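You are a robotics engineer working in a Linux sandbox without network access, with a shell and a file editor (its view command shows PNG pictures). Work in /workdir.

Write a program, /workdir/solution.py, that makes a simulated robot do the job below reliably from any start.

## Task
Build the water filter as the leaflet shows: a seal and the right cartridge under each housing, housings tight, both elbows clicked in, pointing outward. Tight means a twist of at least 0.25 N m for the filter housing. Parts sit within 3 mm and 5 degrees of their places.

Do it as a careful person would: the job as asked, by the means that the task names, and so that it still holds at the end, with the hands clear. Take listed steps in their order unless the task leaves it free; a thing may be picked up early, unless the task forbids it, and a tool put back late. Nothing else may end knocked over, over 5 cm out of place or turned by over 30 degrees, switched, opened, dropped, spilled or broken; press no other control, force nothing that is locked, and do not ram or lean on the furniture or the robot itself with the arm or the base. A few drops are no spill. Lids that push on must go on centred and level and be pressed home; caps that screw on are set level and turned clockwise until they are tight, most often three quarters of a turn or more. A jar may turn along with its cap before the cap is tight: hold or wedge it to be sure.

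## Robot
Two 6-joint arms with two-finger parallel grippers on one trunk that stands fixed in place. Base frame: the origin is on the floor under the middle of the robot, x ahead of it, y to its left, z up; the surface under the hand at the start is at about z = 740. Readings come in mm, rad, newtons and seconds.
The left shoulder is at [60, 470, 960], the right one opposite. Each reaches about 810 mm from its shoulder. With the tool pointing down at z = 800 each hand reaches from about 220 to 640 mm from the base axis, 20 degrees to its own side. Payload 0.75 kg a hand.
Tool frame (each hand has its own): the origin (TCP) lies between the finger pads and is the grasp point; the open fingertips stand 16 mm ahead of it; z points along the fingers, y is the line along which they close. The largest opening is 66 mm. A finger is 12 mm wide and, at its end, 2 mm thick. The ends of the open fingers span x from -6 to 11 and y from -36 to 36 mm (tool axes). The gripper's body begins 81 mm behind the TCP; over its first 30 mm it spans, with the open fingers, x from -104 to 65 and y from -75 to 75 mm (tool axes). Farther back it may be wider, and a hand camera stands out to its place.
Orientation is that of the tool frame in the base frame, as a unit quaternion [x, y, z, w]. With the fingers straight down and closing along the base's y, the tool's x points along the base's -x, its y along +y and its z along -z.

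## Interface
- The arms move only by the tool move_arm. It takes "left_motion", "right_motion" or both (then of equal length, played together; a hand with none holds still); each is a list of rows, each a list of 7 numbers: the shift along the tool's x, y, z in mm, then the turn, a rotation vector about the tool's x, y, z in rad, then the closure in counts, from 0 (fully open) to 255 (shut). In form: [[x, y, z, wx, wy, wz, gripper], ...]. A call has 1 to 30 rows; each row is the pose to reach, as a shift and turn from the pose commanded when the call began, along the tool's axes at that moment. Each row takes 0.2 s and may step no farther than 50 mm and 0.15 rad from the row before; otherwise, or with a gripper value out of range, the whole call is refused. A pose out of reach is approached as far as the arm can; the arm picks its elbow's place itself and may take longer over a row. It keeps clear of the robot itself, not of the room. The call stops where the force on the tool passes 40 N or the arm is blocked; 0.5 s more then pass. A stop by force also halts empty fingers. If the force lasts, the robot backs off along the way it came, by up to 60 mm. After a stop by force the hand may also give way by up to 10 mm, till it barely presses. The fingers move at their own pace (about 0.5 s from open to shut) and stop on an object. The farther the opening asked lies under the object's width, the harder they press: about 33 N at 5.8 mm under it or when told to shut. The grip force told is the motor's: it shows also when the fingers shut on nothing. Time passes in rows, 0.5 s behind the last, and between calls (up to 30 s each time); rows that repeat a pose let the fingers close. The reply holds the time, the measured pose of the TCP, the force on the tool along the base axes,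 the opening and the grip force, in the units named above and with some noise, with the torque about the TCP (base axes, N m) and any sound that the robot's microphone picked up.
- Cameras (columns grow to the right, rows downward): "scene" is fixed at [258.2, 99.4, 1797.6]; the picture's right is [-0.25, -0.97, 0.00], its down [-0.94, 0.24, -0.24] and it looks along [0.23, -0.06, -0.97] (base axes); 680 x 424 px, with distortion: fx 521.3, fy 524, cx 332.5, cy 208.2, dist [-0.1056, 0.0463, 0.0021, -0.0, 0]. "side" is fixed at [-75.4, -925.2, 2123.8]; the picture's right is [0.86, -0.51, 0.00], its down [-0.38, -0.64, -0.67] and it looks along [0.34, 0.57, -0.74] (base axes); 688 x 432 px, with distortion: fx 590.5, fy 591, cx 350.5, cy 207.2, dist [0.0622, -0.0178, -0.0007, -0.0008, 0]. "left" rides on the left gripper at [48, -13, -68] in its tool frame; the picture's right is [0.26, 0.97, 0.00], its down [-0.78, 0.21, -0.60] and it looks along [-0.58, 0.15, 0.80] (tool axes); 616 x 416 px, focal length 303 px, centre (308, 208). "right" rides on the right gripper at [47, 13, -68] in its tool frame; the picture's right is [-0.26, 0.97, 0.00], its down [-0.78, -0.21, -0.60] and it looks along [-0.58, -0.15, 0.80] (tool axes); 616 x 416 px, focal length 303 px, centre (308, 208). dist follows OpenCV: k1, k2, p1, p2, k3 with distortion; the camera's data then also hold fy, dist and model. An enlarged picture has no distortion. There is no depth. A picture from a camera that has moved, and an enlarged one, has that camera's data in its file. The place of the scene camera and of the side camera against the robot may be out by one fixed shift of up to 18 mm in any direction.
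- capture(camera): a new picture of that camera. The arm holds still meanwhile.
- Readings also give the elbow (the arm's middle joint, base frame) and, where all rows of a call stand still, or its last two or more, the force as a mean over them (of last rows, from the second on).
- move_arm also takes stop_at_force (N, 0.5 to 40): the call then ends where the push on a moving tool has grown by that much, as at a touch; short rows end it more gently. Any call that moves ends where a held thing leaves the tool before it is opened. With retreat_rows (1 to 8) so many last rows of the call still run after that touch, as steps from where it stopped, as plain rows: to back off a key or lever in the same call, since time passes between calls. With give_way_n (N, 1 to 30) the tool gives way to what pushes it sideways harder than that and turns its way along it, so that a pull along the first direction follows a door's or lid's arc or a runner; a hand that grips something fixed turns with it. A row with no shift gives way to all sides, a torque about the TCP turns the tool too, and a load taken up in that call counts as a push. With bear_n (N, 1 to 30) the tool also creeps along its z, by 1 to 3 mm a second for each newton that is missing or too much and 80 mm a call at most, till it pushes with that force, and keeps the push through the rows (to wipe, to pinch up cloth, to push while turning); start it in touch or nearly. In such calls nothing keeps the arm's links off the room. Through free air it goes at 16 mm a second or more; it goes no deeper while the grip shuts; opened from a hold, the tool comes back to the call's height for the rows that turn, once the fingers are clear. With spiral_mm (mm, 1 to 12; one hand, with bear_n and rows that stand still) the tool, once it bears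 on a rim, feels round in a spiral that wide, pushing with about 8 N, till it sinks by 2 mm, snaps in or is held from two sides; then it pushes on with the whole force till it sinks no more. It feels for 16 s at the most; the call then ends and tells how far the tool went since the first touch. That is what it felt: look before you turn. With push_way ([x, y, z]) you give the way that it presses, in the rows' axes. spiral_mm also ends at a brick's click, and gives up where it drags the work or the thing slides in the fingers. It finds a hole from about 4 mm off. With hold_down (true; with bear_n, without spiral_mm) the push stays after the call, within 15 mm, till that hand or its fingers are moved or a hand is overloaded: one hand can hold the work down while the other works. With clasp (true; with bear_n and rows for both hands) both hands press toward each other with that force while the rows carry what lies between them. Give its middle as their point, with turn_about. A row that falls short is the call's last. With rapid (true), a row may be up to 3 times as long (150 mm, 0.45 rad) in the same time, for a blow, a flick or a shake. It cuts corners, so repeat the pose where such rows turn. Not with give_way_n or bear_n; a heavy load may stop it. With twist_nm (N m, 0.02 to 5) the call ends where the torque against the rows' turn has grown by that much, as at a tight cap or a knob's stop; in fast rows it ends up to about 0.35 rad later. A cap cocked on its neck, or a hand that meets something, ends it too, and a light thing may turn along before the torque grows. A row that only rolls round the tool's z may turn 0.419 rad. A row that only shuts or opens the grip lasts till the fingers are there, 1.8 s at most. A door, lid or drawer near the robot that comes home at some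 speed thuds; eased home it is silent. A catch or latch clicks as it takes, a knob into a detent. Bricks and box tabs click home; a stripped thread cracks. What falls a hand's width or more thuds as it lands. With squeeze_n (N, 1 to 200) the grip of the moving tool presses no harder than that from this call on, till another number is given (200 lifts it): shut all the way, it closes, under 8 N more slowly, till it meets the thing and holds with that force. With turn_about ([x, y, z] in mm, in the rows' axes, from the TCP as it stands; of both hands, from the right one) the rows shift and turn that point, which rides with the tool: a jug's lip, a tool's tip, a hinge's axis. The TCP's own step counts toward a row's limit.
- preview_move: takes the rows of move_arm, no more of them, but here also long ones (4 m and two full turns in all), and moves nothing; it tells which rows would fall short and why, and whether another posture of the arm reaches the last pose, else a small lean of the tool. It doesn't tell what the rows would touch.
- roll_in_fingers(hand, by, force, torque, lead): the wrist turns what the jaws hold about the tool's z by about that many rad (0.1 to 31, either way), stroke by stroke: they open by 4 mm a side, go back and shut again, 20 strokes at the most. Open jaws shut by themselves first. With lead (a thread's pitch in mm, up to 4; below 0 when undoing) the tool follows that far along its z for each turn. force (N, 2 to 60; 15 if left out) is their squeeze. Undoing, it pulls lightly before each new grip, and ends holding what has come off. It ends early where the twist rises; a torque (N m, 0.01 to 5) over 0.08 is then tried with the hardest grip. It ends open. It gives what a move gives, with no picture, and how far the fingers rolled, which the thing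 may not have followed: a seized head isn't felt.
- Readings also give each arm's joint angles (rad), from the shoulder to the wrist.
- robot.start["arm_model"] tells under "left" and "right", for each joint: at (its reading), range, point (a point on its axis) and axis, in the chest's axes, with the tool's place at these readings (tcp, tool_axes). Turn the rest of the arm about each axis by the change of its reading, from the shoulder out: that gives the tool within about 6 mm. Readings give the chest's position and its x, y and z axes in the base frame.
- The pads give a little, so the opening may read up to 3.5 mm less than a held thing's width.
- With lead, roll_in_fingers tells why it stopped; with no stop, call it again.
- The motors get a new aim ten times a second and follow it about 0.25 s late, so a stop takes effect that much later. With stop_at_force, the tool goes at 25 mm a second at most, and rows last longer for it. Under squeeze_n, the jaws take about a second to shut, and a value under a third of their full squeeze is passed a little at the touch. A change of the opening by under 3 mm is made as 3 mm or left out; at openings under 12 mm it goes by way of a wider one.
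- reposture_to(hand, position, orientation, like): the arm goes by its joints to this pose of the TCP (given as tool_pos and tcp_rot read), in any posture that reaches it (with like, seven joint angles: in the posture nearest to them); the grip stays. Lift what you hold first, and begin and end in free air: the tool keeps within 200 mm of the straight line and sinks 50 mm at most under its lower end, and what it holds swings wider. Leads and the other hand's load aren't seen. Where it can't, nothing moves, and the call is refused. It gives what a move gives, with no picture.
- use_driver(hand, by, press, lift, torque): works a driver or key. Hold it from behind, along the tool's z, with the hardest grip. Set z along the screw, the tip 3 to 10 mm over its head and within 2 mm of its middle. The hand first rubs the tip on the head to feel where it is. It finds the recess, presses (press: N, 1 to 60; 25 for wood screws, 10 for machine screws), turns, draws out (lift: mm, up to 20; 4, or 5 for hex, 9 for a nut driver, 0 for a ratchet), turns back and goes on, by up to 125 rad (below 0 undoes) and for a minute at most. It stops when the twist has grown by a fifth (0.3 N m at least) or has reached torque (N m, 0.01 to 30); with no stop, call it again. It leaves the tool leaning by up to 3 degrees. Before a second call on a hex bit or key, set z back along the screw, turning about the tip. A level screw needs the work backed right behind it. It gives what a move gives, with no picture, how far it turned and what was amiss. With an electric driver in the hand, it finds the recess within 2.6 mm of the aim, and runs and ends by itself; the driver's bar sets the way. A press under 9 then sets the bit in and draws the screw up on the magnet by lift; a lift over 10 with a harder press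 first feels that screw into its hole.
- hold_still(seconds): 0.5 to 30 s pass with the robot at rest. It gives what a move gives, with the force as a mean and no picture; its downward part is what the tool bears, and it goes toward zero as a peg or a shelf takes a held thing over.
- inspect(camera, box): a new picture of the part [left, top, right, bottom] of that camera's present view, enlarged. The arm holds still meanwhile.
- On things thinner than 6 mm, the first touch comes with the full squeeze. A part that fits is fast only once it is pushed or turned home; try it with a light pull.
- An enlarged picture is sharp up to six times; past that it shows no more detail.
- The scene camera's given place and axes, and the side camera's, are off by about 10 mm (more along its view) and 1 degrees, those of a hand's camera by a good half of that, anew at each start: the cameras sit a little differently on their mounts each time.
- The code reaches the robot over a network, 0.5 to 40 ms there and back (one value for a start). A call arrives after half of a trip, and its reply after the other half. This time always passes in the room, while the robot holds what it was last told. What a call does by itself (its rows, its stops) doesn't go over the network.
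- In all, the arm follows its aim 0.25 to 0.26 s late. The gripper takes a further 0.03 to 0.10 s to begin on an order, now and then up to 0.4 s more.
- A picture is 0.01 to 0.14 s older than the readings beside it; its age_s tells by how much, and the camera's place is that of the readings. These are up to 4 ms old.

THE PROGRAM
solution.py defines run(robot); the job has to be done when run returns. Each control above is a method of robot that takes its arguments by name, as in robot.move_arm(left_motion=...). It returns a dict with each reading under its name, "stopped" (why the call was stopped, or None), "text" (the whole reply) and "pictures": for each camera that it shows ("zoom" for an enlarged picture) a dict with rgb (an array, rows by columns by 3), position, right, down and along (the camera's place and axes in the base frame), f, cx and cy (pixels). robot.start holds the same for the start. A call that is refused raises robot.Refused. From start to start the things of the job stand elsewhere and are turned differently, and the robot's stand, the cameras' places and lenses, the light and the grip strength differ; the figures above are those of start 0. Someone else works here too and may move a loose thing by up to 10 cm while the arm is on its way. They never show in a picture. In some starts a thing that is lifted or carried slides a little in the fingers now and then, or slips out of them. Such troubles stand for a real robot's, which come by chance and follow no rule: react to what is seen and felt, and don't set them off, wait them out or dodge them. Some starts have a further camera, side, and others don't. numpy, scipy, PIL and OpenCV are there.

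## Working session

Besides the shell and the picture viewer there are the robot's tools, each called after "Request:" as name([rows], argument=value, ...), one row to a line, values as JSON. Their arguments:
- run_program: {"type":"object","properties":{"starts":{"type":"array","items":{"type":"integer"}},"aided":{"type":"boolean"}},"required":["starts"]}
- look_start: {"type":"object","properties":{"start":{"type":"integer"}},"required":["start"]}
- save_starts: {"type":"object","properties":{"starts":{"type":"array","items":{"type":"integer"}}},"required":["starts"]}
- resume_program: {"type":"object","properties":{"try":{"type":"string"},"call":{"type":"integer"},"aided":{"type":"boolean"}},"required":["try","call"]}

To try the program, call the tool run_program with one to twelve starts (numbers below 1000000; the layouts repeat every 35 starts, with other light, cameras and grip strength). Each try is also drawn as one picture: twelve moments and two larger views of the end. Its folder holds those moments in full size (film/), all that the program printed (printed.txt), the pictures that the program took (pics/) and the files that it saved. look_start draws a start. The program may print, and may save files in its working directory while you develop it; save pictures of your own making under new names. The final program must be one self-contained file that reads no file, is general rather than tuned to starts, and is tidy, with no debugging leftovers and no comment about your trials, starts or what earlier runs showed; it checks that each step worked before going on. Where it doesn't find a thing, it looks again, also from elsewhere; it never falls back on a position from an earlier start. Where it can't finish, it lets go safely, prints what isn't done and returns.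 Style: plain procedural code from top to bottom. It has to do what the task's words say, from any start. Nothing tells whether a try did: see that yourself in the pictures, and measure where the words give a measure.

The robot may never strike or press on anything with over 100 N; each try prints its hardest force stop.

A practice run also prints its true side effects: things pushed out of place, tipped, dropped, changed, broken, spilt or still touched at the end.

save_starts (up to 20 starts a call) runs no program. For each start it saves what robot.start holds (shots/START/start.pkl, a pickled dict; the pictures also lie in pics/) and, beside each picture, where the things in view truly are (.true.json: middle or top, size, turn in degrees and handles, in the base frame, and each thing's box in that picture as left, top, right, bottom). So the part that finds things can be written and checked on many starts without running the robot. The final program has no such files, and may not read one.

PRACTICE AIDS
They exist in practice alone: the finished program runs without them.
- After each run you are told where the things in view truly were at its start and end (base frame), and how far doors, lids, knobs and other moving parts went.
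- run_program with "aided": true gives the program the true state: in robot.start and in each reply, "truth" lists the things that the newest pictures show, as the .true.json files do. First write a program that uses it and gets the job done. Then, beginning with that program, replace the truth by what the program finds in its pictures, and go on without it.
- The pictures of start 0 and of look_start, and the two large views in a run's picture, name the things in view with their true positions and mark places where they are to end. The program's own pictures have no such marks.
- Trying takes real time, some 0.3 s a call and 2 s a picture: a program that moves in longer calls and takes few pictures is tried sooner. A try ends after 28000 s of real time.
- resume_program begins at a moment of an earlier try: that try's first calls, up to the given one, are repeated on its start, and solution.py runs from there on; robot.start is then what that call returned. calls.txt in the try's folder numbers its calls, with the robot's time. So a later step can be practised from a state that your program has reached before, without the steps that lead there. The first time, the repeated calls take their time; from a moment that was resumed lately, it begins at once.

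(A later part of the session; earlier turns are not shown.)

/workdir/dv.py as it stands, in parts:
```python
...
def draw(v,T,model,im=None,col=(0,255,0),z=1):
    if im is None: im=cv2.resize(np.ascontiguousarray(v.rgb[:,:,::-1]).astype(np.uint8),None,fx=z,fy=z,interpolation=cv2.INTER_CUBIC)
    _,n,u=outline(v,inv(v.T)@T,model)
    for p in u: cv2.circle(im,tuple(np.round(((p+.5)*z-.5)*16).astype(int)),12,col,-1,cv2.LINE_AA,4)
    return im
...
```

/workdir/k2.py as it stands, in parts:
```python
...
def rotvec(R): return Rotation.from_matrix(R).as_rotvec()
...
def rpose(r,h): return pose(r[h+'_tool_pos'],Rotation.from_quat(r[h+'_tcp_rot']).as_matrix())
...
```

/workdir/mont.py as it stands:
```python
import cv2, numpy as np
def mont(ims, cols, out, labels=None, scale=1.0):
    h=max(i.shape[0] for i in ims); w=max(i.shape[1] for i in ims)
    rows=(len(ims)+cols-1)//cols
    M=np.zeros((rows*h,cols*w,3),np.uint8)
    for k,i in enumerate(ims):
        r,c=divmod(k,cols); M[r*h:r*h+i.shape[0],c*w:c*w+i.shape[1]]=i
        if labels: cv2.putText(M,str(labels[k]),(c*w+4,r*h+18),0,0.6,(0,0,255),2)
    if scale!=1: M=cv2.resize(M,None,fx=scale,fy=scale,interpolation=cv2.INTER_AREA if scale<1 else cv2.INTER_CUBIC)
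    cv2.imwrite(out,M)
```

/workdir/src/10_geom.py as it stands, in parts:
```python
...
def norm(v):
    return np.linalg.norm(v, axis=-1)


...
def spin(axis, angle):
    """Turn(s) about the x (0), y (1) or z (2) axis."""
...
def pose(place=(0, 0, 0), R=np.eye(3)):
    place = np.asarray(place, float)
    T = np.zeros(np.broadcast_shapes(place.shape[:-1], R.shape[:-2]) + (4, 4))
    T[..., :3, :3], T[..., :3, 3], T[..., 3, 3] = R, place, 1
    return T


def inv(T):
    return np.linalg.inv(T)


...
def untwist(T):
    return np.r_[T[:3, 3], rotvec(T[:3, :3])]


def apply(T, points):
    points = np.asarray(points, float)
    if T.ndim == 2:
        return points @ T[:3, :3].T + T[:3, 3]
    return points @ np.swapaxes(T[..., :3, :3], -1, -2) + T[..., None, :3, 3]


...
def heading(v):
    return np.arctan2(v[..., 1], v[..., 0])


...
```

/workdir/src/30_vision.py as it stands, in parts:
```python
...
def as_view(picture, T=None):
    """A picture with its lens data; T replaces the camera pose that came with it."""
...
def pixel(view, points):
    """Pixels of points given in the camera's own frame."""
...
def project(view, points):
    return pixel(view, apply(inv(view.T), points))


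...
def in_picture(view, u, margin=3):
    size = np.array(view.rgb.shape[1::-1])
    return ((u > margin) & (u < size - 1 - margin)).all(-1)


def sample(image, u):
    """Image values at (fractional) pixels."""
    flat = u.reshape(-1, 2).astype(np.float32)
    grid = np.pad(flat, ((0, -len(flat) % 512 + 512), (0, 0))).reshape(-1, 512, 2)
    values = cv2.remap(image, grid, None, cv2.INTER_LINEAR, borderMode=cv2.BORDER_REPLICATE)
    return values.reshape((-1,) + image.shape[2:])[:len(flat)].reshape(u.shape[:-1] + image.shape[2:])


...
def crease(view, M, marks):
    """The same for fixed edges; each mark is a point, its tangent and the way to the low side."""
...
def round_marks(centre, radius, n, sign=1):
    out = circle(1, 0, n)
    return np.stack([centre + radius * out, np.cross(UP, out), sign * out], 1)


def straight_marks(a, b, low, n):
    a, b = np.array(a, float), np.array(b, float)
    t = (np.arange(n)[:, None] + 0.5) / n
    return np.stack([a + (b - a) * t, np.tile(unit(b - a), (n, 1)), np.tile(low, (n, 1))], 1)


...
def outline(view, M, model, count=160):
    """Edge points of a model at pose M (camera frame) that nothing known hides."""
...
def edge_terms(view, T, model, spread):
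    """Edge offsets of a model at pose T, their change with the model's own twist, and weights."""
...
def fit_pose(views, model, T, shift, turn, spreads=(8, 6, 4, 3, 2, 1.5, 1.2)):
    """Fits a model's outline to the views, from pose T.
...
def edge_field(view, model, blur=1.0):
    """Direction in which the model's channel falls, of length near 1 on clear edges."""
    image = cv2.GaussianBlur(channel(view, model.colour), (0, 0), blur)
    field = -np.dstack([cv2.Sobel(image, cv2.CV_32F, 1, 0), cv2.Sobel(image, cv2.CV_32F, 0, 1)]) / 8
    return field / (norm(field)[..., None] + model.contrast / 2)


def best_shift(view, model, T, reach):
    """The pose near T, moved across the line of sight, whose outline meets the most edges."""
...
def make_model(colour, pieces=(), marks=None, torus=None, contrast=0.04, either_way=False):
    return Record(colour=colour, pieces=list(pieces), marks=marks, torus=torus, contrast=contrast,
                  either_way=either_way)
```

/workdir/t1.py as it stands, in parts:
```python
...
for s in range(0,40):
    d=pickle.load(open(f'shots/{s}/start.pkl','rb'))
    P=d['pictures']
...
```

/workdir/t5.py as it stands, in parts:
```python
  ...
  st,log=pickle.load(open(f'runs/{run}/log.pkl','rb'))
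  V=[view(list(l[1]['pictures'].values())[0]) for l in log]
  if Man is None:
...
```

View /workdir/v/a.png

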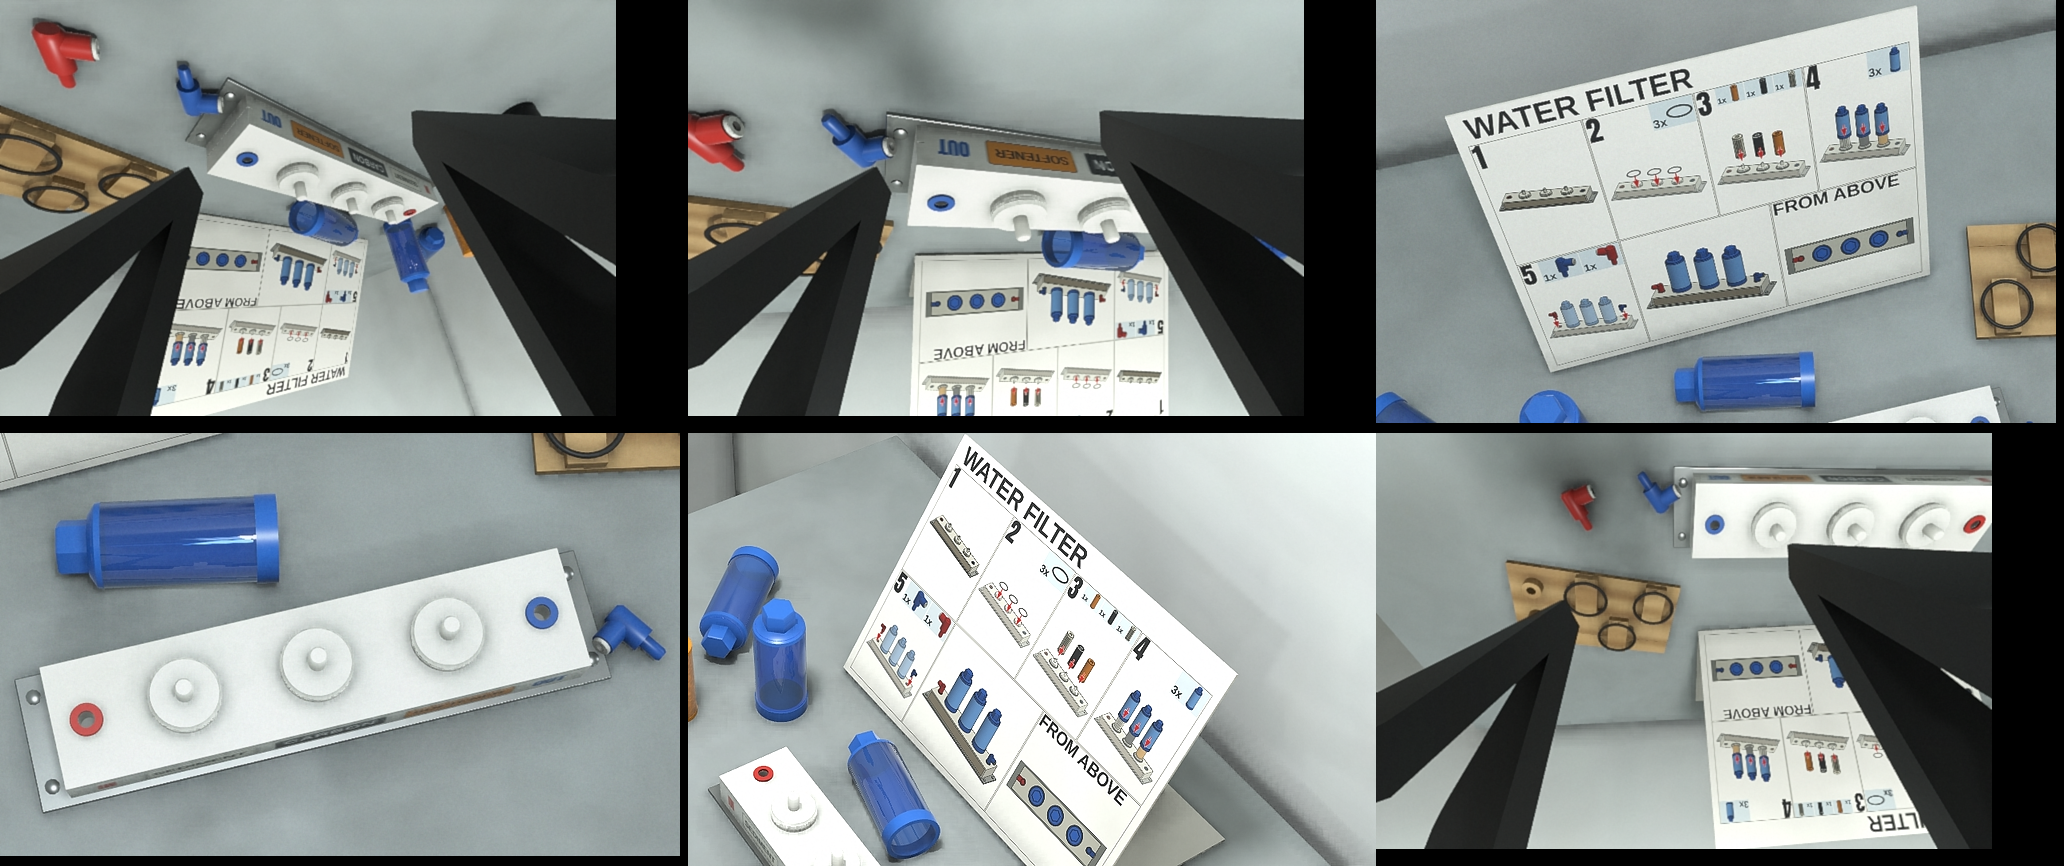

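```bash
cd /workdir && cat t9.py | head -60; cat > t11.py <<'E'
from dv import *
marks=np.concatenate([straight_marks([s*40.1,-170,0],[s*40.1,170,0],[s,0,0],70) for s in(-1,1)]+[straight_marks([-40,s*170,0],[40,s*170,0],[0,s,0],24) for s in(-1,1)]
 +[round_marks([0,s*148,1.4],10.35,20,-1) for s in(-1,1)]+[round_marks([0,s*85,12.2],21.5,30) for s in(-1,0,1)]+[round_marks([0,s*85,30],4.95,10) for s in(-1,0,1)])
M=make_model('white',marks=marks)
ims=[]
for s in range(35):
    st=pickle.load(open(f'shots/{s}/start.pkl','rb')); out=[]
    for cam in('scene','side'):
        v=as_view(st['pictures'][cam]); F=edge_field(v,M,1.0)
        X,Y=np.meshgrid(np.arange(380,600,3.),np.arange(-220,220,3.)); best=(0,)
        mk=marks[:228:3]
        for yaw in np.radians(np.arange(-16,17,2)):
            T=pose([480,0,780],spin(2,yaw)); P,n=crease(v,inv(v.T)@T,mk)
            W=apply(T,P)[None]+np.stack([X.ravel()-480,Y.ravel(),0*X.ravel()],1)[:,None]
            sc=(np.maximum((sample(F,project(v,W))*n).sum(-1),0)**3).mean(1); k=sc.argmax()
            if sc[k]>best[0]: best=(sc[k],X.ravel()[k],Y.ravel()[k],yaw)
        r=fit_pose([v],M,pose([best[1],best[2],780],spin(2,best[3])),[20,20,5],[.005,.005,.1],(3,2,1.5,1.2))
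        out+=[*r.T[:2,3],np.degrees(heading(r.T[:3,0])),r.share]
    print(s,np.array(out))
E
time python t11.py
```

```text
from dv import *
import vis
from scipy.optimize import least_squares
L=pickle.load(open('runs/008_start0/log.pkl','rb'))
V=[vis.view(l[2]) for l in L]
g=np.array([170,40.1,148,10.35,5,1.4,85,21.5,12.2,4.95,30.])
Man=pose([479.3,1.6,776],rot([0,0,-0.0007]))
S=vis.manifold(g)
def cal(k,R):
    v=V[k]; ch=vis.white(v['rgb']); mask=cv2.dilate((v['rgb'].max(2)<62).astype(np.float32),np.ones((7,7)))
    M,sc=vis.shift_search(v,ch,S,inv(v['T'])@Man,mask=mask,R=R)
    M,i=vis.fit(v,ch,S,M,[12,10,8,6,4,3,2,1.5,1.2,1.2],mask=mask,prior=(40,40,40,.1,.1,.1))
    T=Man@inv(M); print(k,untwist(inv(v['T'])@T)*[1,1,1,57,57,57],(np.abs(i['r'])<1).mean()); return T
for k,js,R in((28,list(range(16,29)),100),(32,range(29,34),100),(0,range(0,5),50),(5,range(5,9),50),(9,(9,10),50),(11,range(11,16),50)):
    T=cal(k,R)
    for j in js: V[j]['T']=T
pickle.dump((V,Man),open('v8.pkl','wb'))
I=[]
for k in (20,21,22,23,29,30,25,27,31):
    v=V[k]; im=np.ascontiguousarray(v['rgb'][:,:,::-1]).astype(np.uint8)
    for X in ([566,261,882],[566,261,740],[462,309,842],[462,309,740],[345,411,842],[584,397,769],[585,73,769],[475,-287,749],[454,-206,750]):
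        u=vis.project(v,np.array(X,float)); cv2.drawMarker(im,tuple(int(round(x)) for x in u),(0,255,0),0,12,1)
    I.append(im)
mont(I,3,'v/a.png')
0 [473.7   17.19  -0.82   0.83 476.09 -14.37   0.01   0.68]
1 [483.3  -12.52  -0.45   0.8  483.3   10.33  -0.12   0.49]
2 [490.21 107.02   0.15   0.95 471.61  72.14   0.12   0.63]
3 [471.09 -25.37   0.29   0.87 473.61  -4.18  -0.45   0.36]
4 [490.32  -8.29  -0.5    0.74 480.09 -19.25   0.05   0.7 ]
5 [475.82   2.58  -0.34   0.72 455.7   -4.49  -0.27   0.82]
6 [488.08  17.15  -0.03   0.92 462.37  -3.27  -0.6    0.49]
7 [489.82 -30.25   0.25   0.91 462.02 -57.9   -0.9    0.87]
8 [472.67   6.57  -0.2    0.87 466.89  -9.53  -0.2    0.65]
9 [472.22 104.58   0.22   0.87 477.39 100.7    0.14   0.87]
10 [519.15  -3.96   1.07   0.77 480.13  15.27  -0.05   0.84]
11 [460.85  -9.08  -0.43   0.89 482.92  14.42   0.49   0.79]
12 [446.47  51.48  -0.01   0.89 470.19  45.31  -0.2    0.84]
13 [480.39  22.44  -0.36   0.67 466.43 -16.02   0.61   0.66]
14 [500.94 -28.6    0.05   0.83 499.29 -36.65   0.37   0.81]
15 [479.45 114.53   0.46   0.95 455.25 101.08  -0.15   0.53]
16 [477.    -0.86  -0.27   0.8  493.4   17.62   0.95   0.82]
17 [507.58   5.43   1.08   0.72 457.6    9.91  -0.62   0.82]
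18 [483.38  46.2    0.92   0.85 487.78  55.08   0.27   0.82]
19 [482.38  63.38   0.05   0.86 477.28  84.91  -0.23   0.57]
20 [465.63  14.39   0.22   0.69 481.29  15.46  -0.36   0.63]
21 [472.61 -31.21   0.2    0.72 468.29   2.32  -0.42   0.57]
22 [505.7   -1.25   0.2    0.8  467.58 -27.79   0.58   0.3 ]
23 [544.04  39.5    0.02   0.89 529.2   63.85  -0.12   0.87]
24 [481.85  49.99  -0.15   0.76 485.5   54.1    0.09   0.82]
25 [ 450.04 -114.52   -0.51    0.9   481.42  -77.97    0.65    0.84]
26 [461.71 -28.31  -1.05   0.87 482.81 -56.82   0.39   0.81]
27 [471.83 -15.57  -0.32   0.8  471.64  -4.18  -0.31   0.66]
28 [514.55  56.     0.17   0.98 530.03  58.17  -0.14   0.87]
29 [485.57  93.    -0.3    0.95 488.48  82.28  -0.3    0.82]
30 [460.34 104.55   0.25   0.95 466.65 110.92   0.62   0.5 ]
31 [469.37  -8.76   0.34   0.65 483.76 -14.62   0.33   0.83]
32 [533.76 -58.46   0.05   0.86 528.19 -66.63  -0.28   0.85]
33 [479.58 -15.12  -0.57   0.76 456.64 -17.46   0.33   0.69]
34 [534.31 -22.65   0.23   0.88 527.97  10.98  -0.35   0.85]
real	1m54.967s
user	1m47.810s
sys	0m10.092s
```

```bash
cd /workdir
python - <<'E'
from dv import *
L=pickle.load(open('runs/008_start0/log.pkl','rb'))
I=[]
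for k in (11,13,15):
    im=(255*(L[k][2]['rgb'][:,:,::-1]/255.)**0.5).astype(np.uint8); I.append(im); print(L[k][3]['right_gripper_width'])
st=pickle.load(open('shots/6/start.pkl','rb')); I.append((255*(st['pictures']['left']['rgb'][:,:,::-1]/255.)**0.5).astype(np.uint8))
mont(I,2,'v/a.png',scale=1.6)
mont([(255*(L[k][2]['rgb'][:,:,::-1]/255.)**0.6).astype(np.uint8) for k in (16,17,18,19)],2,'v/b.png',scale=1.3)
for s in (0,5,17,32):
    st=pickle.load(open(f'shots/{s}/start.pkl','rb')); print(st['chest position'],st['arm_model']['left']['joints'][0] if 'joints' in st['arm_model']['left'] else list(st['arm_model']['left']),[ (st['pictures'][c]['f'],st['pictures'][c]['cx'],st['pictures'][c]['rgb'].shape,st['pictures'][c].get('dist')) for c in('left','right')])
E
```

```text
66.0
33.0
0.0
[0.0, -0.1, 959.8] ['at', 'range', 'point', 'axis', 'slides', 'tcp', 'tool_axes'] [(303.0, 308.0, (416, 616, 3), None), (303.0, 308.0, (416, 616, 3), None)]
[0.3, 0.1, 960.1] ['at', 'range', 'point', 'axis', 'slides', 'tcp', 'tool_axes'] [(303.0, 308.0, (416, 616, 3), None), (303.0, 308.0, (416, 616, 3), None)]
[0.0, 0.1, 960.0] ['at', 'range', 'point', 'axis', 'slides', 'tcp', 'tool_axes'] [(303.0, 308.0, (416, 616, 3), None), (303.0, 308.0, (416, 616, 3), None)]
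[0.0, -0.2, 960.0] ['at', 'range', 'point', 'axis', 'slides', 'tcp', 'tool_axes'] [(303.0, 308.0, (416, 616, 3), None), (303.0, 308.0, (416, 616, 3), None)]
```

View /workdir/v/a.png

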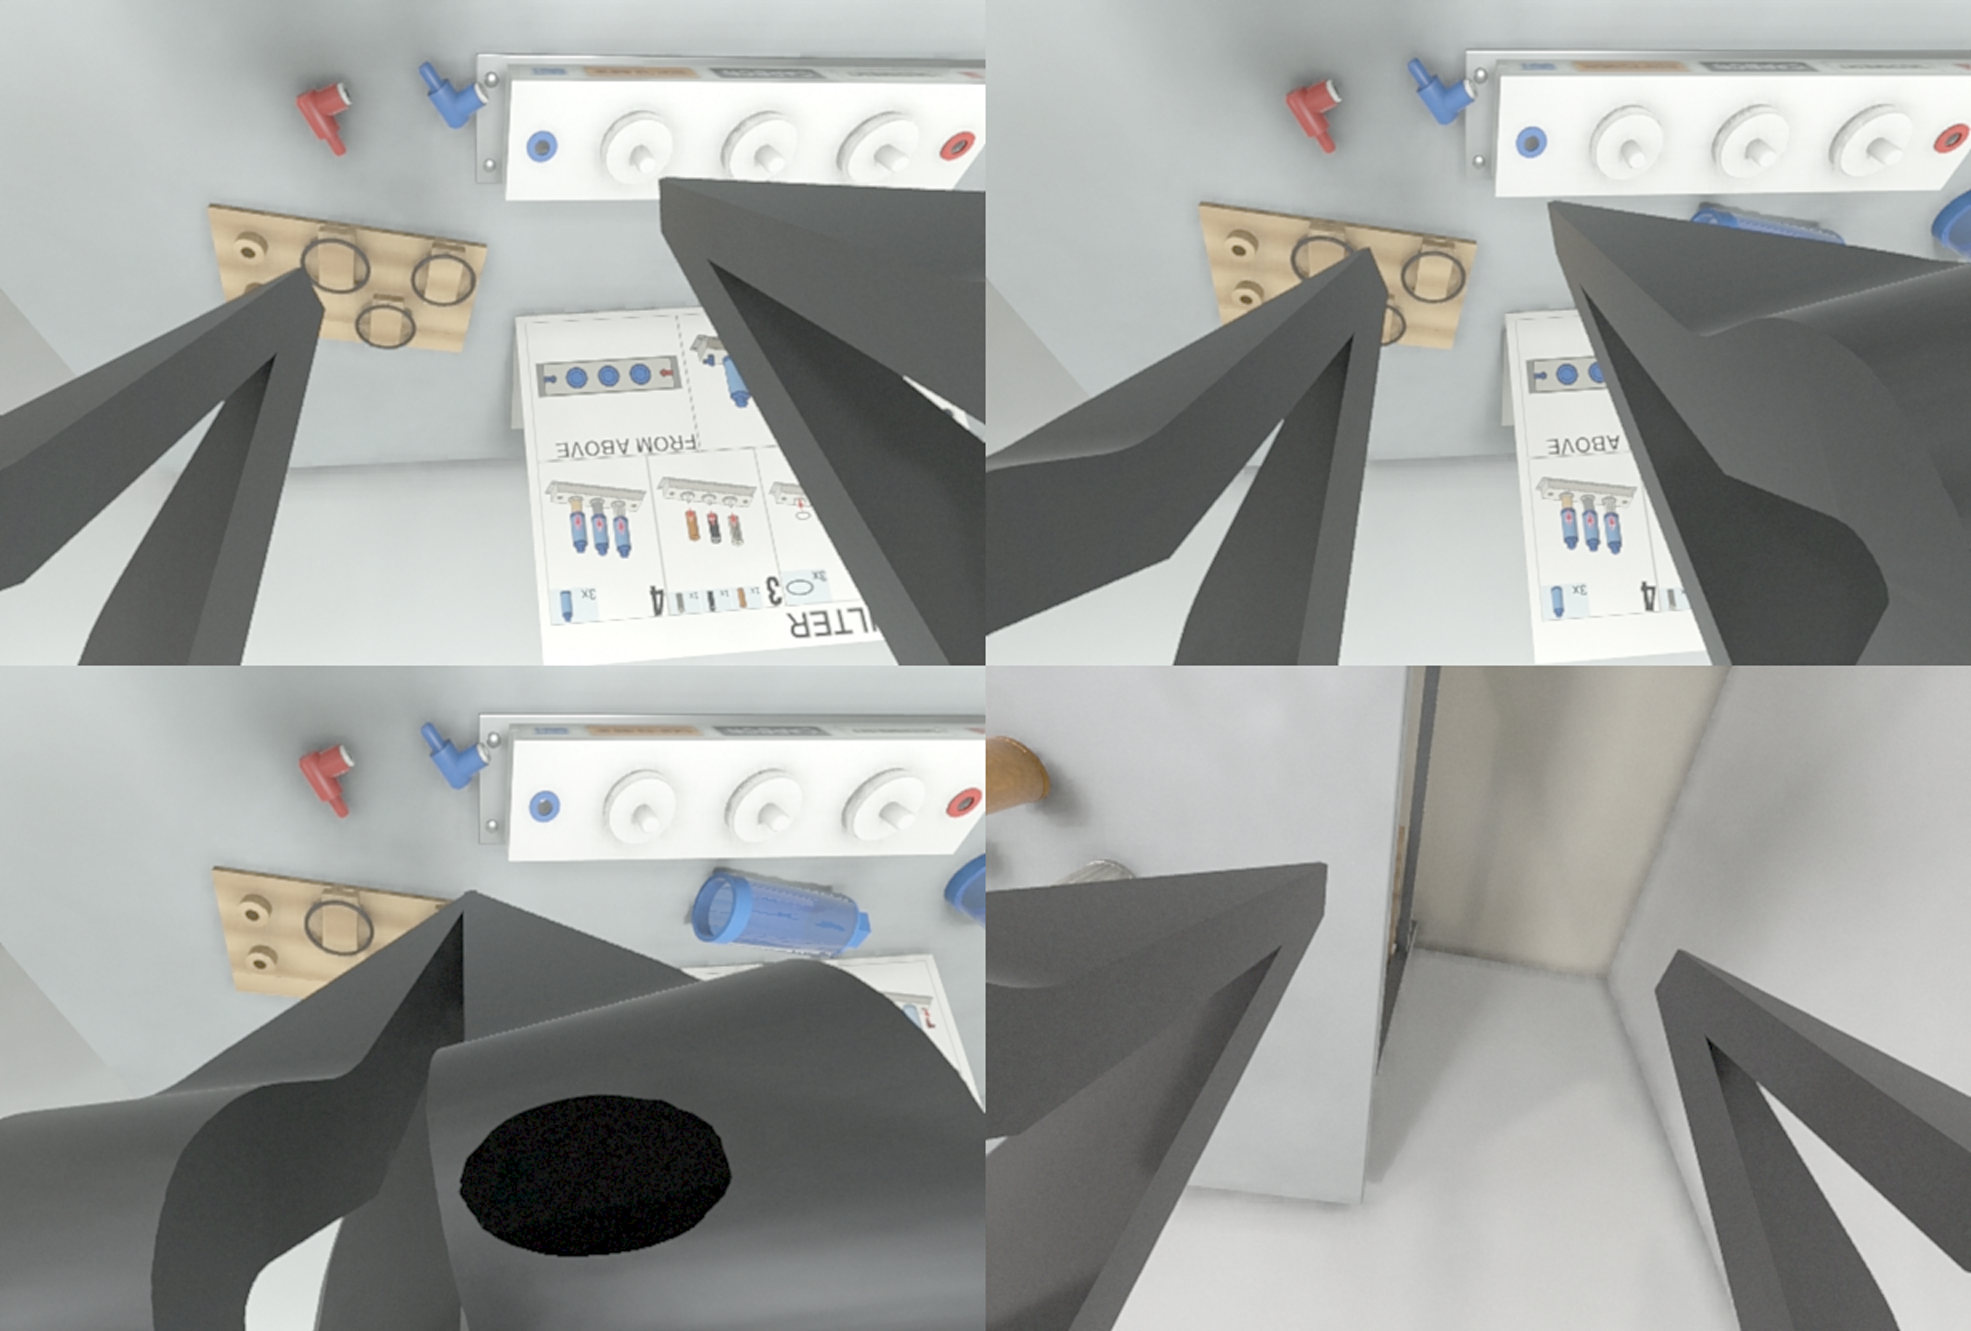

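View /workdir/v/b.png

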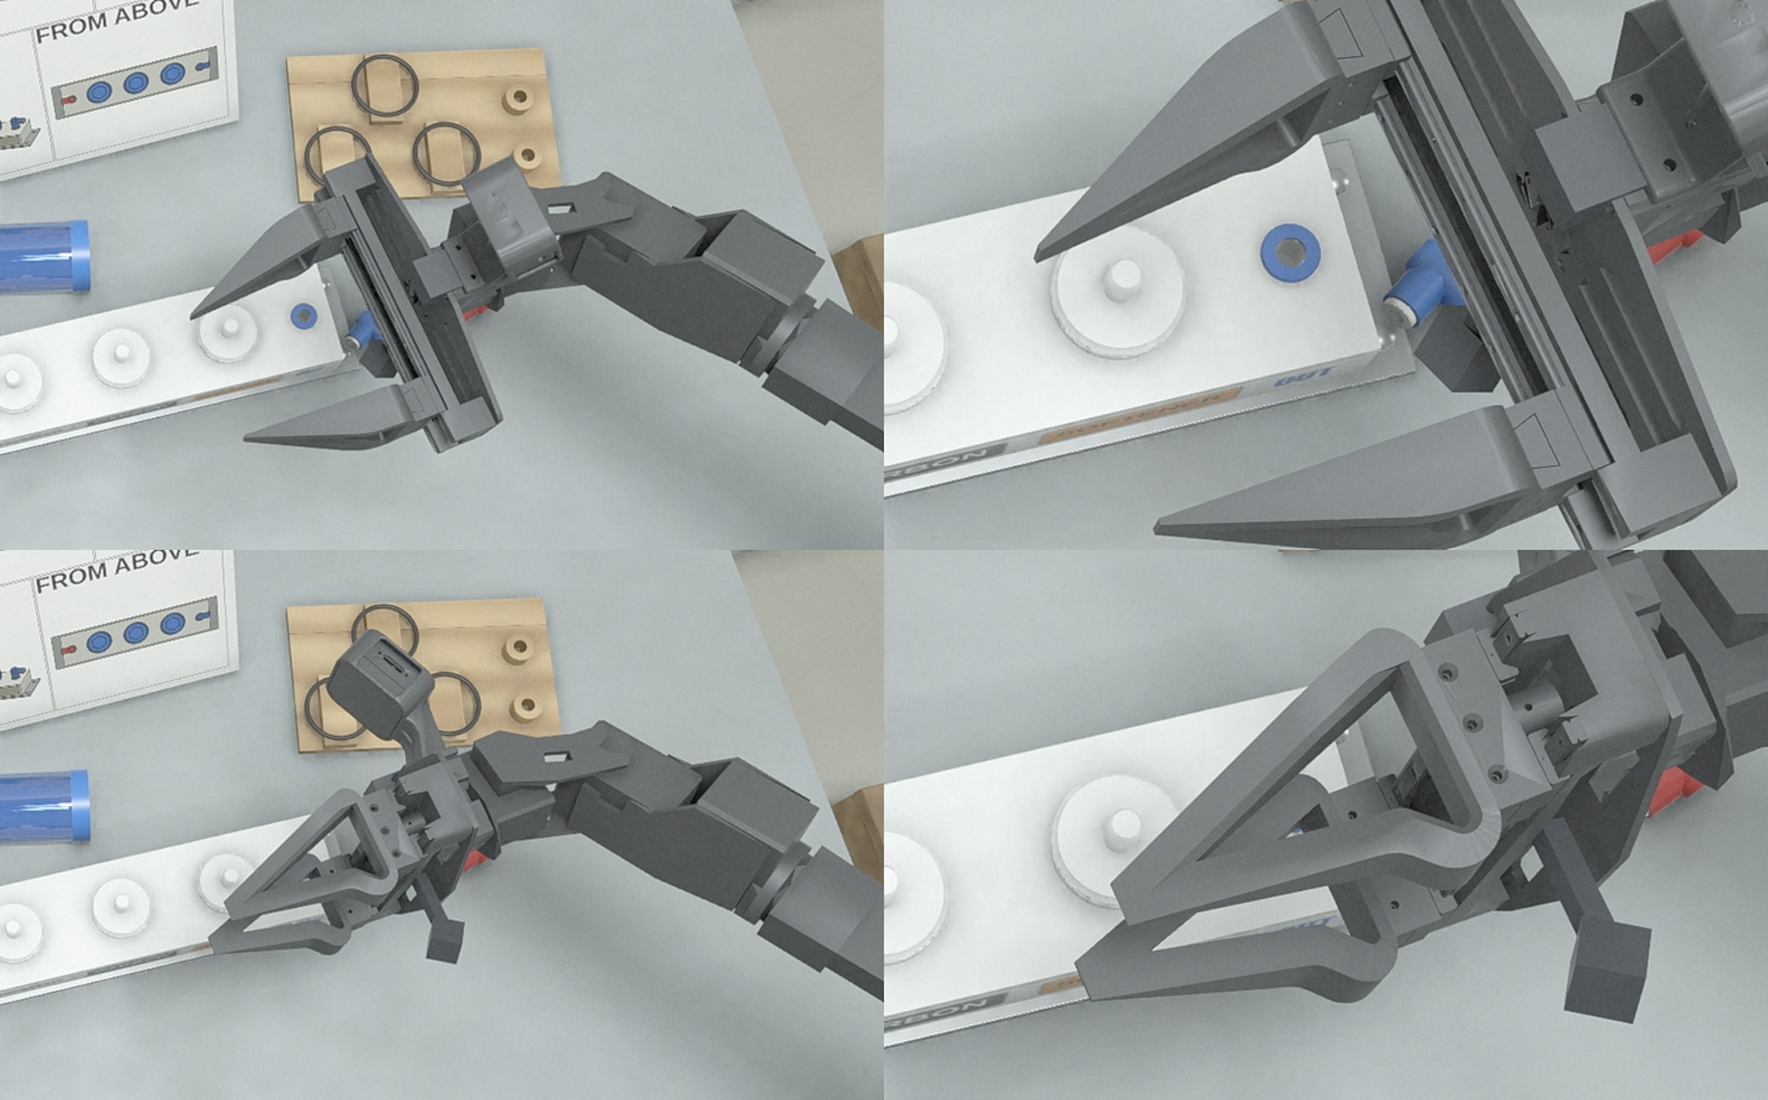

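```bash
cd /workdir && cat > t12.py <<'E'
from dv import *
from k2 import rpose
np.set_printoptions(precision=3,suppress=True,linewidth=200)
S=[pickle.load(open(f'shots/{s}/start.pkl','rb')) for s in range(40)]
NOM={}
for h in('left','right'):
    X=np.array([inv(rpose(st,h))@as_view(st['pictures'][h]).T for st in S])
    NOM[h]=pose(X[:,:3,3].mean(0),Rotation.from_matrix(X[:,:3,:3]).mean().as_matrix()); print(h,NOM[h][:3,3],X[:,:3,3].std(0),rotvec(NOM[h][:3,:3]).round(5).tolist(),np.std([rotvec(x[:3,:3]@NOM[h][:3,:3].T) for x in X],0))
def fmarks(g,w):
    xa,xb,t0,y0,zt,ia,ib,oa,ob=g; out=[]
    for s in(-1,1):
        y=lambda d:s*(w/2+y0+d)
        out+=[straight_marks([xa,y(0),zt],[xa-ia,y(ib),zt-50],[0,-s,0],40)[1:],straight_marks([xb,y(t0),zt],[xb+oa*.8,y(t0+ob*.8),zt-40],[1,0,0],34)[1:],
              straight_marks([xa+1,y(0),zt],[xb-1,y(0),zt],[0,-s,0],12),straight_marks([xb,y(t0*.3),zt],[xb,y(t0*.8),zt],[1,0,1],3)]
    return np.concatenate(out)
g=np.array([-6,6,2,0,16,13,0,13,15.])
items=[]
for st in S:
    for h in('left','right'):
        v=as_view(st['pictures'][h],NOM[h]); items.append([v,np.eye(4),st[h+'_gripper_width']])
mk=lambda g,w:make_model('black',marks=fmarks(g,w),contrast=0.1)
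def step(sp,first=False):
    global g
    H=np.eye(9)*1e-2;b=np.zeros(9); rs=[]; pr=np.diag(1/np.array([3,3,3,.012,.012,.012])**2)
    for it in items:
        v,T,w=it; m=mk(g,w)
        if first: T=best_shift(v,m,T,30)
        r=fit_pose([v],m,T,4,.03,(sp*1.5,sp,sp)); T=it[1]=r.T
        M=inv(v.T)@T; d,J,c=edge_terms(v,T,m,sp); P,n,u=outline(v,M,m)
        full=pixel(v,apply(M,m.marks[:,0])); keep=in_picture(v,full)
        G=np.stack([((pixel(v,apply(M,fmarks(g+.01*e,w)[:,0]))[keep]-u)*n).sum(1)*100 for e in np.eye(9)],1)
        wt=c/(1+(d/sp)**2)**2/sp**2/4
        A=np.linalg.inv(J.T@(J*wt[:,None])+pr); B=G.T@(J*wt[:,None])
        H+=G.T@(G*wt[:,None])-B@A@B.T; b+=G.T@(wt*d)-B@A@(J.T@(wt*d)-pr@untwist(T)); rs.append([r.share,np.sqrt((wt*d*d).sum()/wt.sum())])
    g=g+np.linalg.solve(H,b); X=np.array([untwist(it[1]) for it in items])
    print(g,np.mean(rs,0),np.min(rs,0)[0],X.mean(0),X.std(0)); return H
for k,sp in enumerate((14,10,8,6,4,3,2,1.5,1.2,1.2,1.2)): H=step(sp,k<3)
print(np.sqrt(np.diag(np.linalg.inv(H))))
mont([draw(it[0],it[1],mk(g,it[2])) for it in items[:6]],3,'v/a.png')
pickle.dump((g,NOM,[it[1] for it in items]),open('fing.pkl','wb'))
E
time python t12.py
```

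```text
left [ 47.532 -12.584 -68.174] [0.501 0.492 0.172] [-0.54363, -0.4185, 1.26427] [0.001 0.001 0.001]
right [ 47.581  12.645 -68.457] [0.285 0.227 0.162] [-0.44812, -0.58288, 1.75957] [0.001 0.001 0.001]
[ 1.762 10.967  2.004 -2.155  9.884 15.897  2.893 11.377 18.087] [0.914 3.987] 0.47126436781609193 [ 3.074 -0.342 -2.59   0.001  0.017  0.   ] [3.786 3.266 2.894 0.036 0.034 0.024]
[ 8.309 16.177  1.323 -6.625 -1.246 17.412  4.559 10.461 20.994] [0.977 1.549] 0.48823529411764705 [ 0.145 -0.289 -1.193  0.001 -0.009  0.001] [4.482 3.753 4.329 0.026 0.017 0.02 ]
[10.442 17.944  1.066 -8.006 -4.686 17.527  4.653 10.099 22.001] [0.977 0.557] 0.4727272727272727 [-0.028 -0.282  0.069  0.001 -0.002  0.   ] [3.901 4.212 4.204 0.014 0.008 0.015]
[11.816 19.029  1.045 -8.946 -7.    17.502  4.659 10.088 22.011] [0.975 0.325] 0.44025157232704404 [-0.106 -0.279  0.148  0.001 -0.001 -0.   ] [3.665 4.391 3.996 0.009 0.006 0.012]
[12.464 19.541  1.039 -9.4   -8.092 17.459  4.661 10.121 21.89 ] [0.973 0.251] 0.4129032258064516 [-0.072 -0.277  0.079  0.001 -0.    -0.   ] [3.535 4.562 3.845 0.008 0.007 0.011]
[12.735 19.759  1.046 -9.589 -8.564 17.458  4.675 10.136 21.812] [0.971 0.211] 0.40522875816993464 [-0.036 -0.289  0.001  0.001 -0.    -0.   ] [3.494 4.674 3.806 0.008 0.007 0.011]
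[13.093 20.042  1.047 -9.822 -9.2   17.442  4.672 10.183 21.631] [0.973 0.173] 0.38 [-0.017 -0.306 -0.038  0.001  0.    -0.   ] [3.497 4.747 3.842 0.008 0.007 0.011]
[13.106 20.049  1.051 -9.841 -9.218 17.42   4.665 10.226 21.494] [0.972 0.152] 0.37583892617449666 [-0.028 -0.303  0.012  0.001  0.    -0.   ] [3.466 4.8   3.807 0.008 0.007 0.011]
[13.11  20.05   1.053 -9.847 -9.223 17.421  4.669 10.254 21.404] [0.971 0.141] 0.3691275167785235 [-0.016 -0.303 -0.015  0.001  0.    -0.   ] [3.466 4.805 3.802 0.008 0.007 0.011]
[13.096 20.039  1.053 -9.838 -9.199 17.413  4.665 10.26  21.386] [0.971 0.14 ] 0.3691275167785235 [-0.011 -0.303 -0.021  0.001  0.    -0.   ] [3.466 4.807 3.803 0.008 0.007 0.011]
[13.101 20.044  1.053 -9.841 -9.207 17.415  4.666 10.26  21.387] [0.971 0.14 ] 0.3691275167785235 [-0.009 -0.303 -0.025  0.001  0.    -0.   ] [3.467 4.805 3.803 0.008 0.007 0.011]
[1.109 0.908 0.1   0.712 1.846 0.335 0.166 0.209 0.612]
real	0m12.576s
user	0m11.637s
sys	0m0.693s
```

View /workdir/v/a.png

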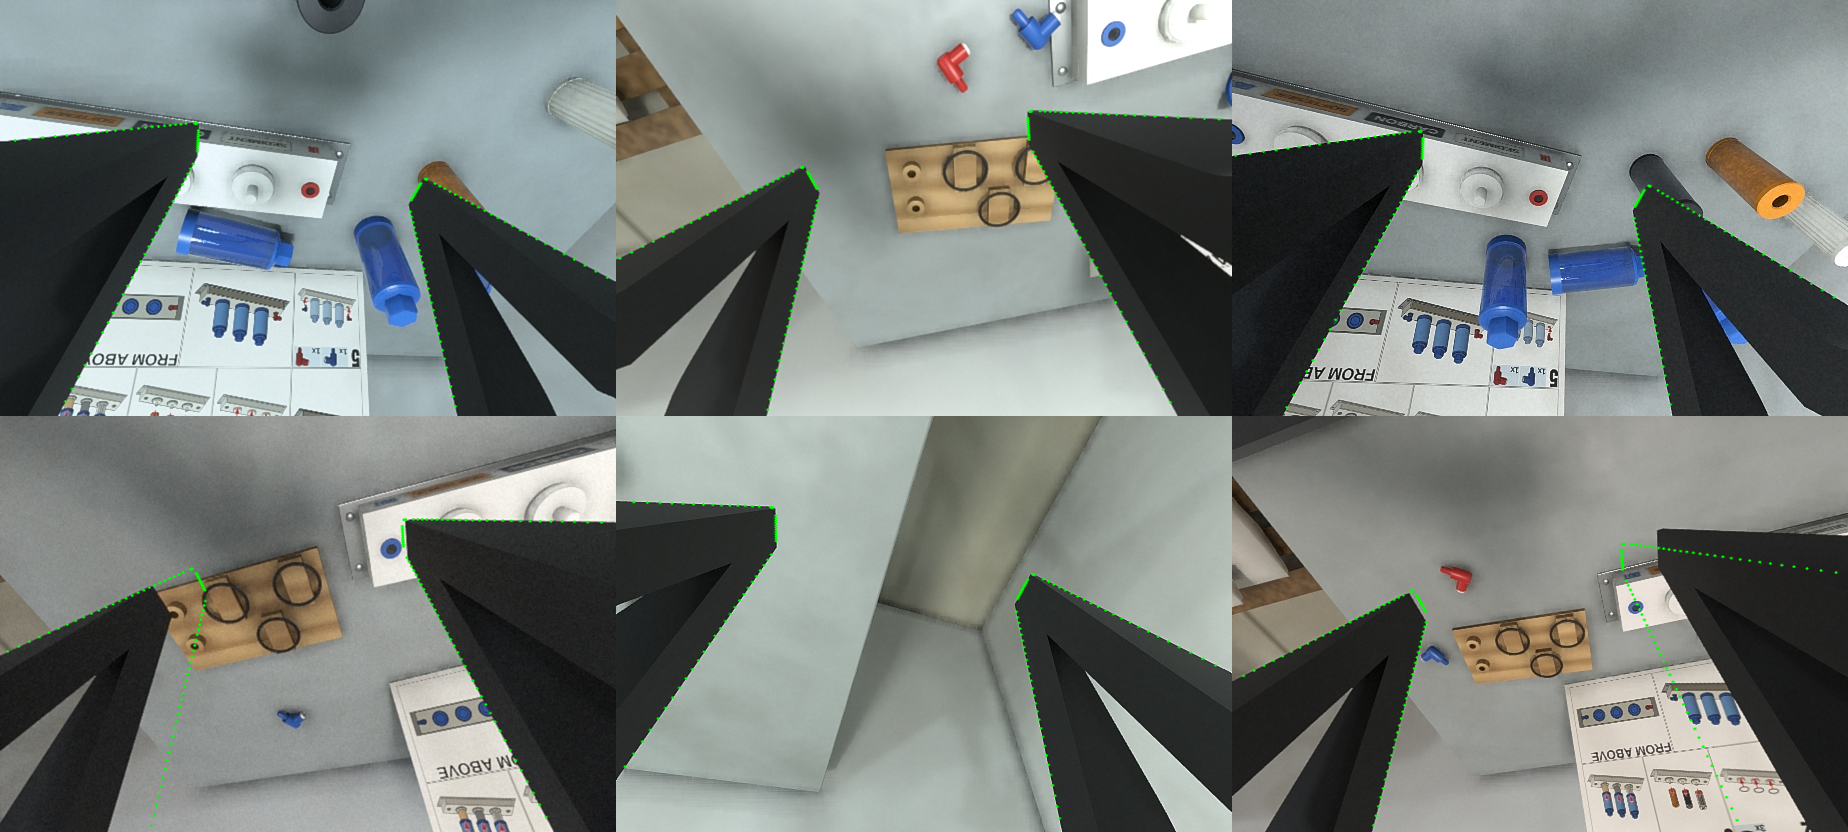

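```bash
cd /workdir && python - <<'E'
s=open('t12.py').read()
s=s.replace("g=np.array([-6,6,2,0,16,13,0,13,15.])","g=np.array([-1.5,8.4,1.5,0,16,17.4,4.66,10.3,21.4])")
s=s.replace("H=np.eye(9)*1e-2;","H=np.diag([.01,.01,.01,1e6,.01,.01,.01,.01,.01]);")
s=s.replace("        if first: T=best_shift(v,m,T,30)\n","        if first: T=max((fit_pose([v],m,pose(d),4,.012,(14,10,6,4,2,1.5)) for d in np.r_[np.zeros((1,3)),6*np.eye(3),-6*np.eye(3)]),key=lambda r:r.share).T\n")
s=s.replace("        wt=c/(1","        if r.share<0.75 and sp<5: rs.append([r.share,0]); continue\n        wt=c/(1")
s=s.replace("enumerate((14,10,8,6,4,3,2,1.5,1.2,1.2,1.2)): H=step(sp,k<3)","enumerate((4,4,3,2,1.5,1.2,1.2,1.2)): H=step(sp,k<3)")
s+='''
X=np.array([untwist(it[1]) for it in items]); print(X[::2].mean(0),X[1::2].mean(0),np.abs(X).max(0),np.sort(norm(X[:,:3]))[::8])
L=pickle.load(open('runs/008_start0/log.pkl','rb'))
for k in (11,12,13):
    v=as_view(L[k][2],NOM['right']); w=L[k][3]['right_gripper_width']; r=fit_pose([v],mk(g,w),items[1][1],4,.012); print(w,untwist(r.T),r.share)
'''
open('t12.py','w').write(s)
E
time python t12.py
```

```text
left [ 47.532 -12.584 -68.174] [0.501 0.492 0.172] [-0.54363, -0.4185, 1.26427] [0.001 0.001 0.001]
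right [ 47.581  12.645 -68.457] [0.285 0.227 0.162] [-0.44812, -0.58288, 1.75957] [0.001 0.001 0.001]
[-1.562  8.376  1.35  -0.    15.437 16.461  4.14  10.387 21.015] [0.987 0.179] 0.6385542168674698 [ 0.132 -0.38  -0.549  0.001  0.     0.   ] [5.137 4.026 5.644 0.007 0.006 0.007]
[-1.562  8.374  1.35  -0.    15.44  16.422  4.118 10.405 20.956] [0.989 0.187] 0.6463414634146342 [ 0.197 -0.389  0.004  0.001 -0.     0.   ] [5.154 4.001 5.68  0.008 0.006 0.007]
[-1.585  8.328  1.407 -0.    15.52  16.714  4.277 10.377 21.037] [0.986 0.171] 0.5757575757575758 [ 0.194 -0.388  0.011  0.001 -0.     0.   ] [5.15  3.999 5.67  0.008 0.006 0.007]
[-1.605  8.291  1.454 -0.    15.581 16.952  4.41  10.386 21.017] [0.986 0.149] 0.573170731707317 [ 0.232 -0.393 -0.092  0.001 -0.    -0.   ] [5.171 4.006 5.709 0.008 0.007 0.007]
[-1.613  8.277  1.472 -0.    15.604 17.045  4.463 10.41  20.952] [0.986 0.136] 0.558282208588957 [ 0.266 -0.399 -0.18   0.001 -0.    -0.   ] [5.189 4.016 5.756 0.008 0.007 0.007]
[-1.472  8.414  1.481 -0.    15.44  17.093  4.489 10.43  20.891] [0.988 0.129] 0.5521472392638037 [ 0.287 -0.406 -0.237  0.001 -0.    -0.   ] [5.213 4.025 5.83  0.007 0.007 0.007]
[-1.472  8.414  1.482 -0.    15.44  17.094  4.49  10.432 20.883] [0.989 0.128] 0.5521472392638037 [ 0.148 -0.406 -0.076  0.001 -0.    -0.   ] [5.214 4.028 5.831 0.007 0.007 0.007]
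[-1.472  8.414  1.482 -0.    15.44  17.093  4.489 10.433 20.879] [0.989 0.128] 0.5521472392638037 [ 0.148 -0.406 -0.075  0.001 -0.    -0.   ] [5.214 4.028 5.832 0.007 0.007 0.007]
[0.34  0.34  0.129 0.001 0.341 0.333 0.168 0.212 0.621]
[ 0.156 -0.436 -0.108  0.    -0.     0.001] [ 0.139 -0.375 -0.042  0.002  0.    -0.001] [12.701 14.592 13.463  0.019  0.014  0.019] [ 1.667  3.713  4.675  5.701  6.749  7.63   8.825 10.179 11.4   13.139]
66.0 [ 5.154 -0.564 -3.188  0.005 -0.001  0.007] 0.9710982658959537
48.9 [ 5.316 -0.531 -3.544  0.005 -0.003  0.005] 0.9770114942528736
33.0 [ 5.384 -0.513 -3.657  0.006 -0.003  0.005] 0.9885057471264368
real	0m20.930s
user	0m19.361s
sys	0m0.915s
```

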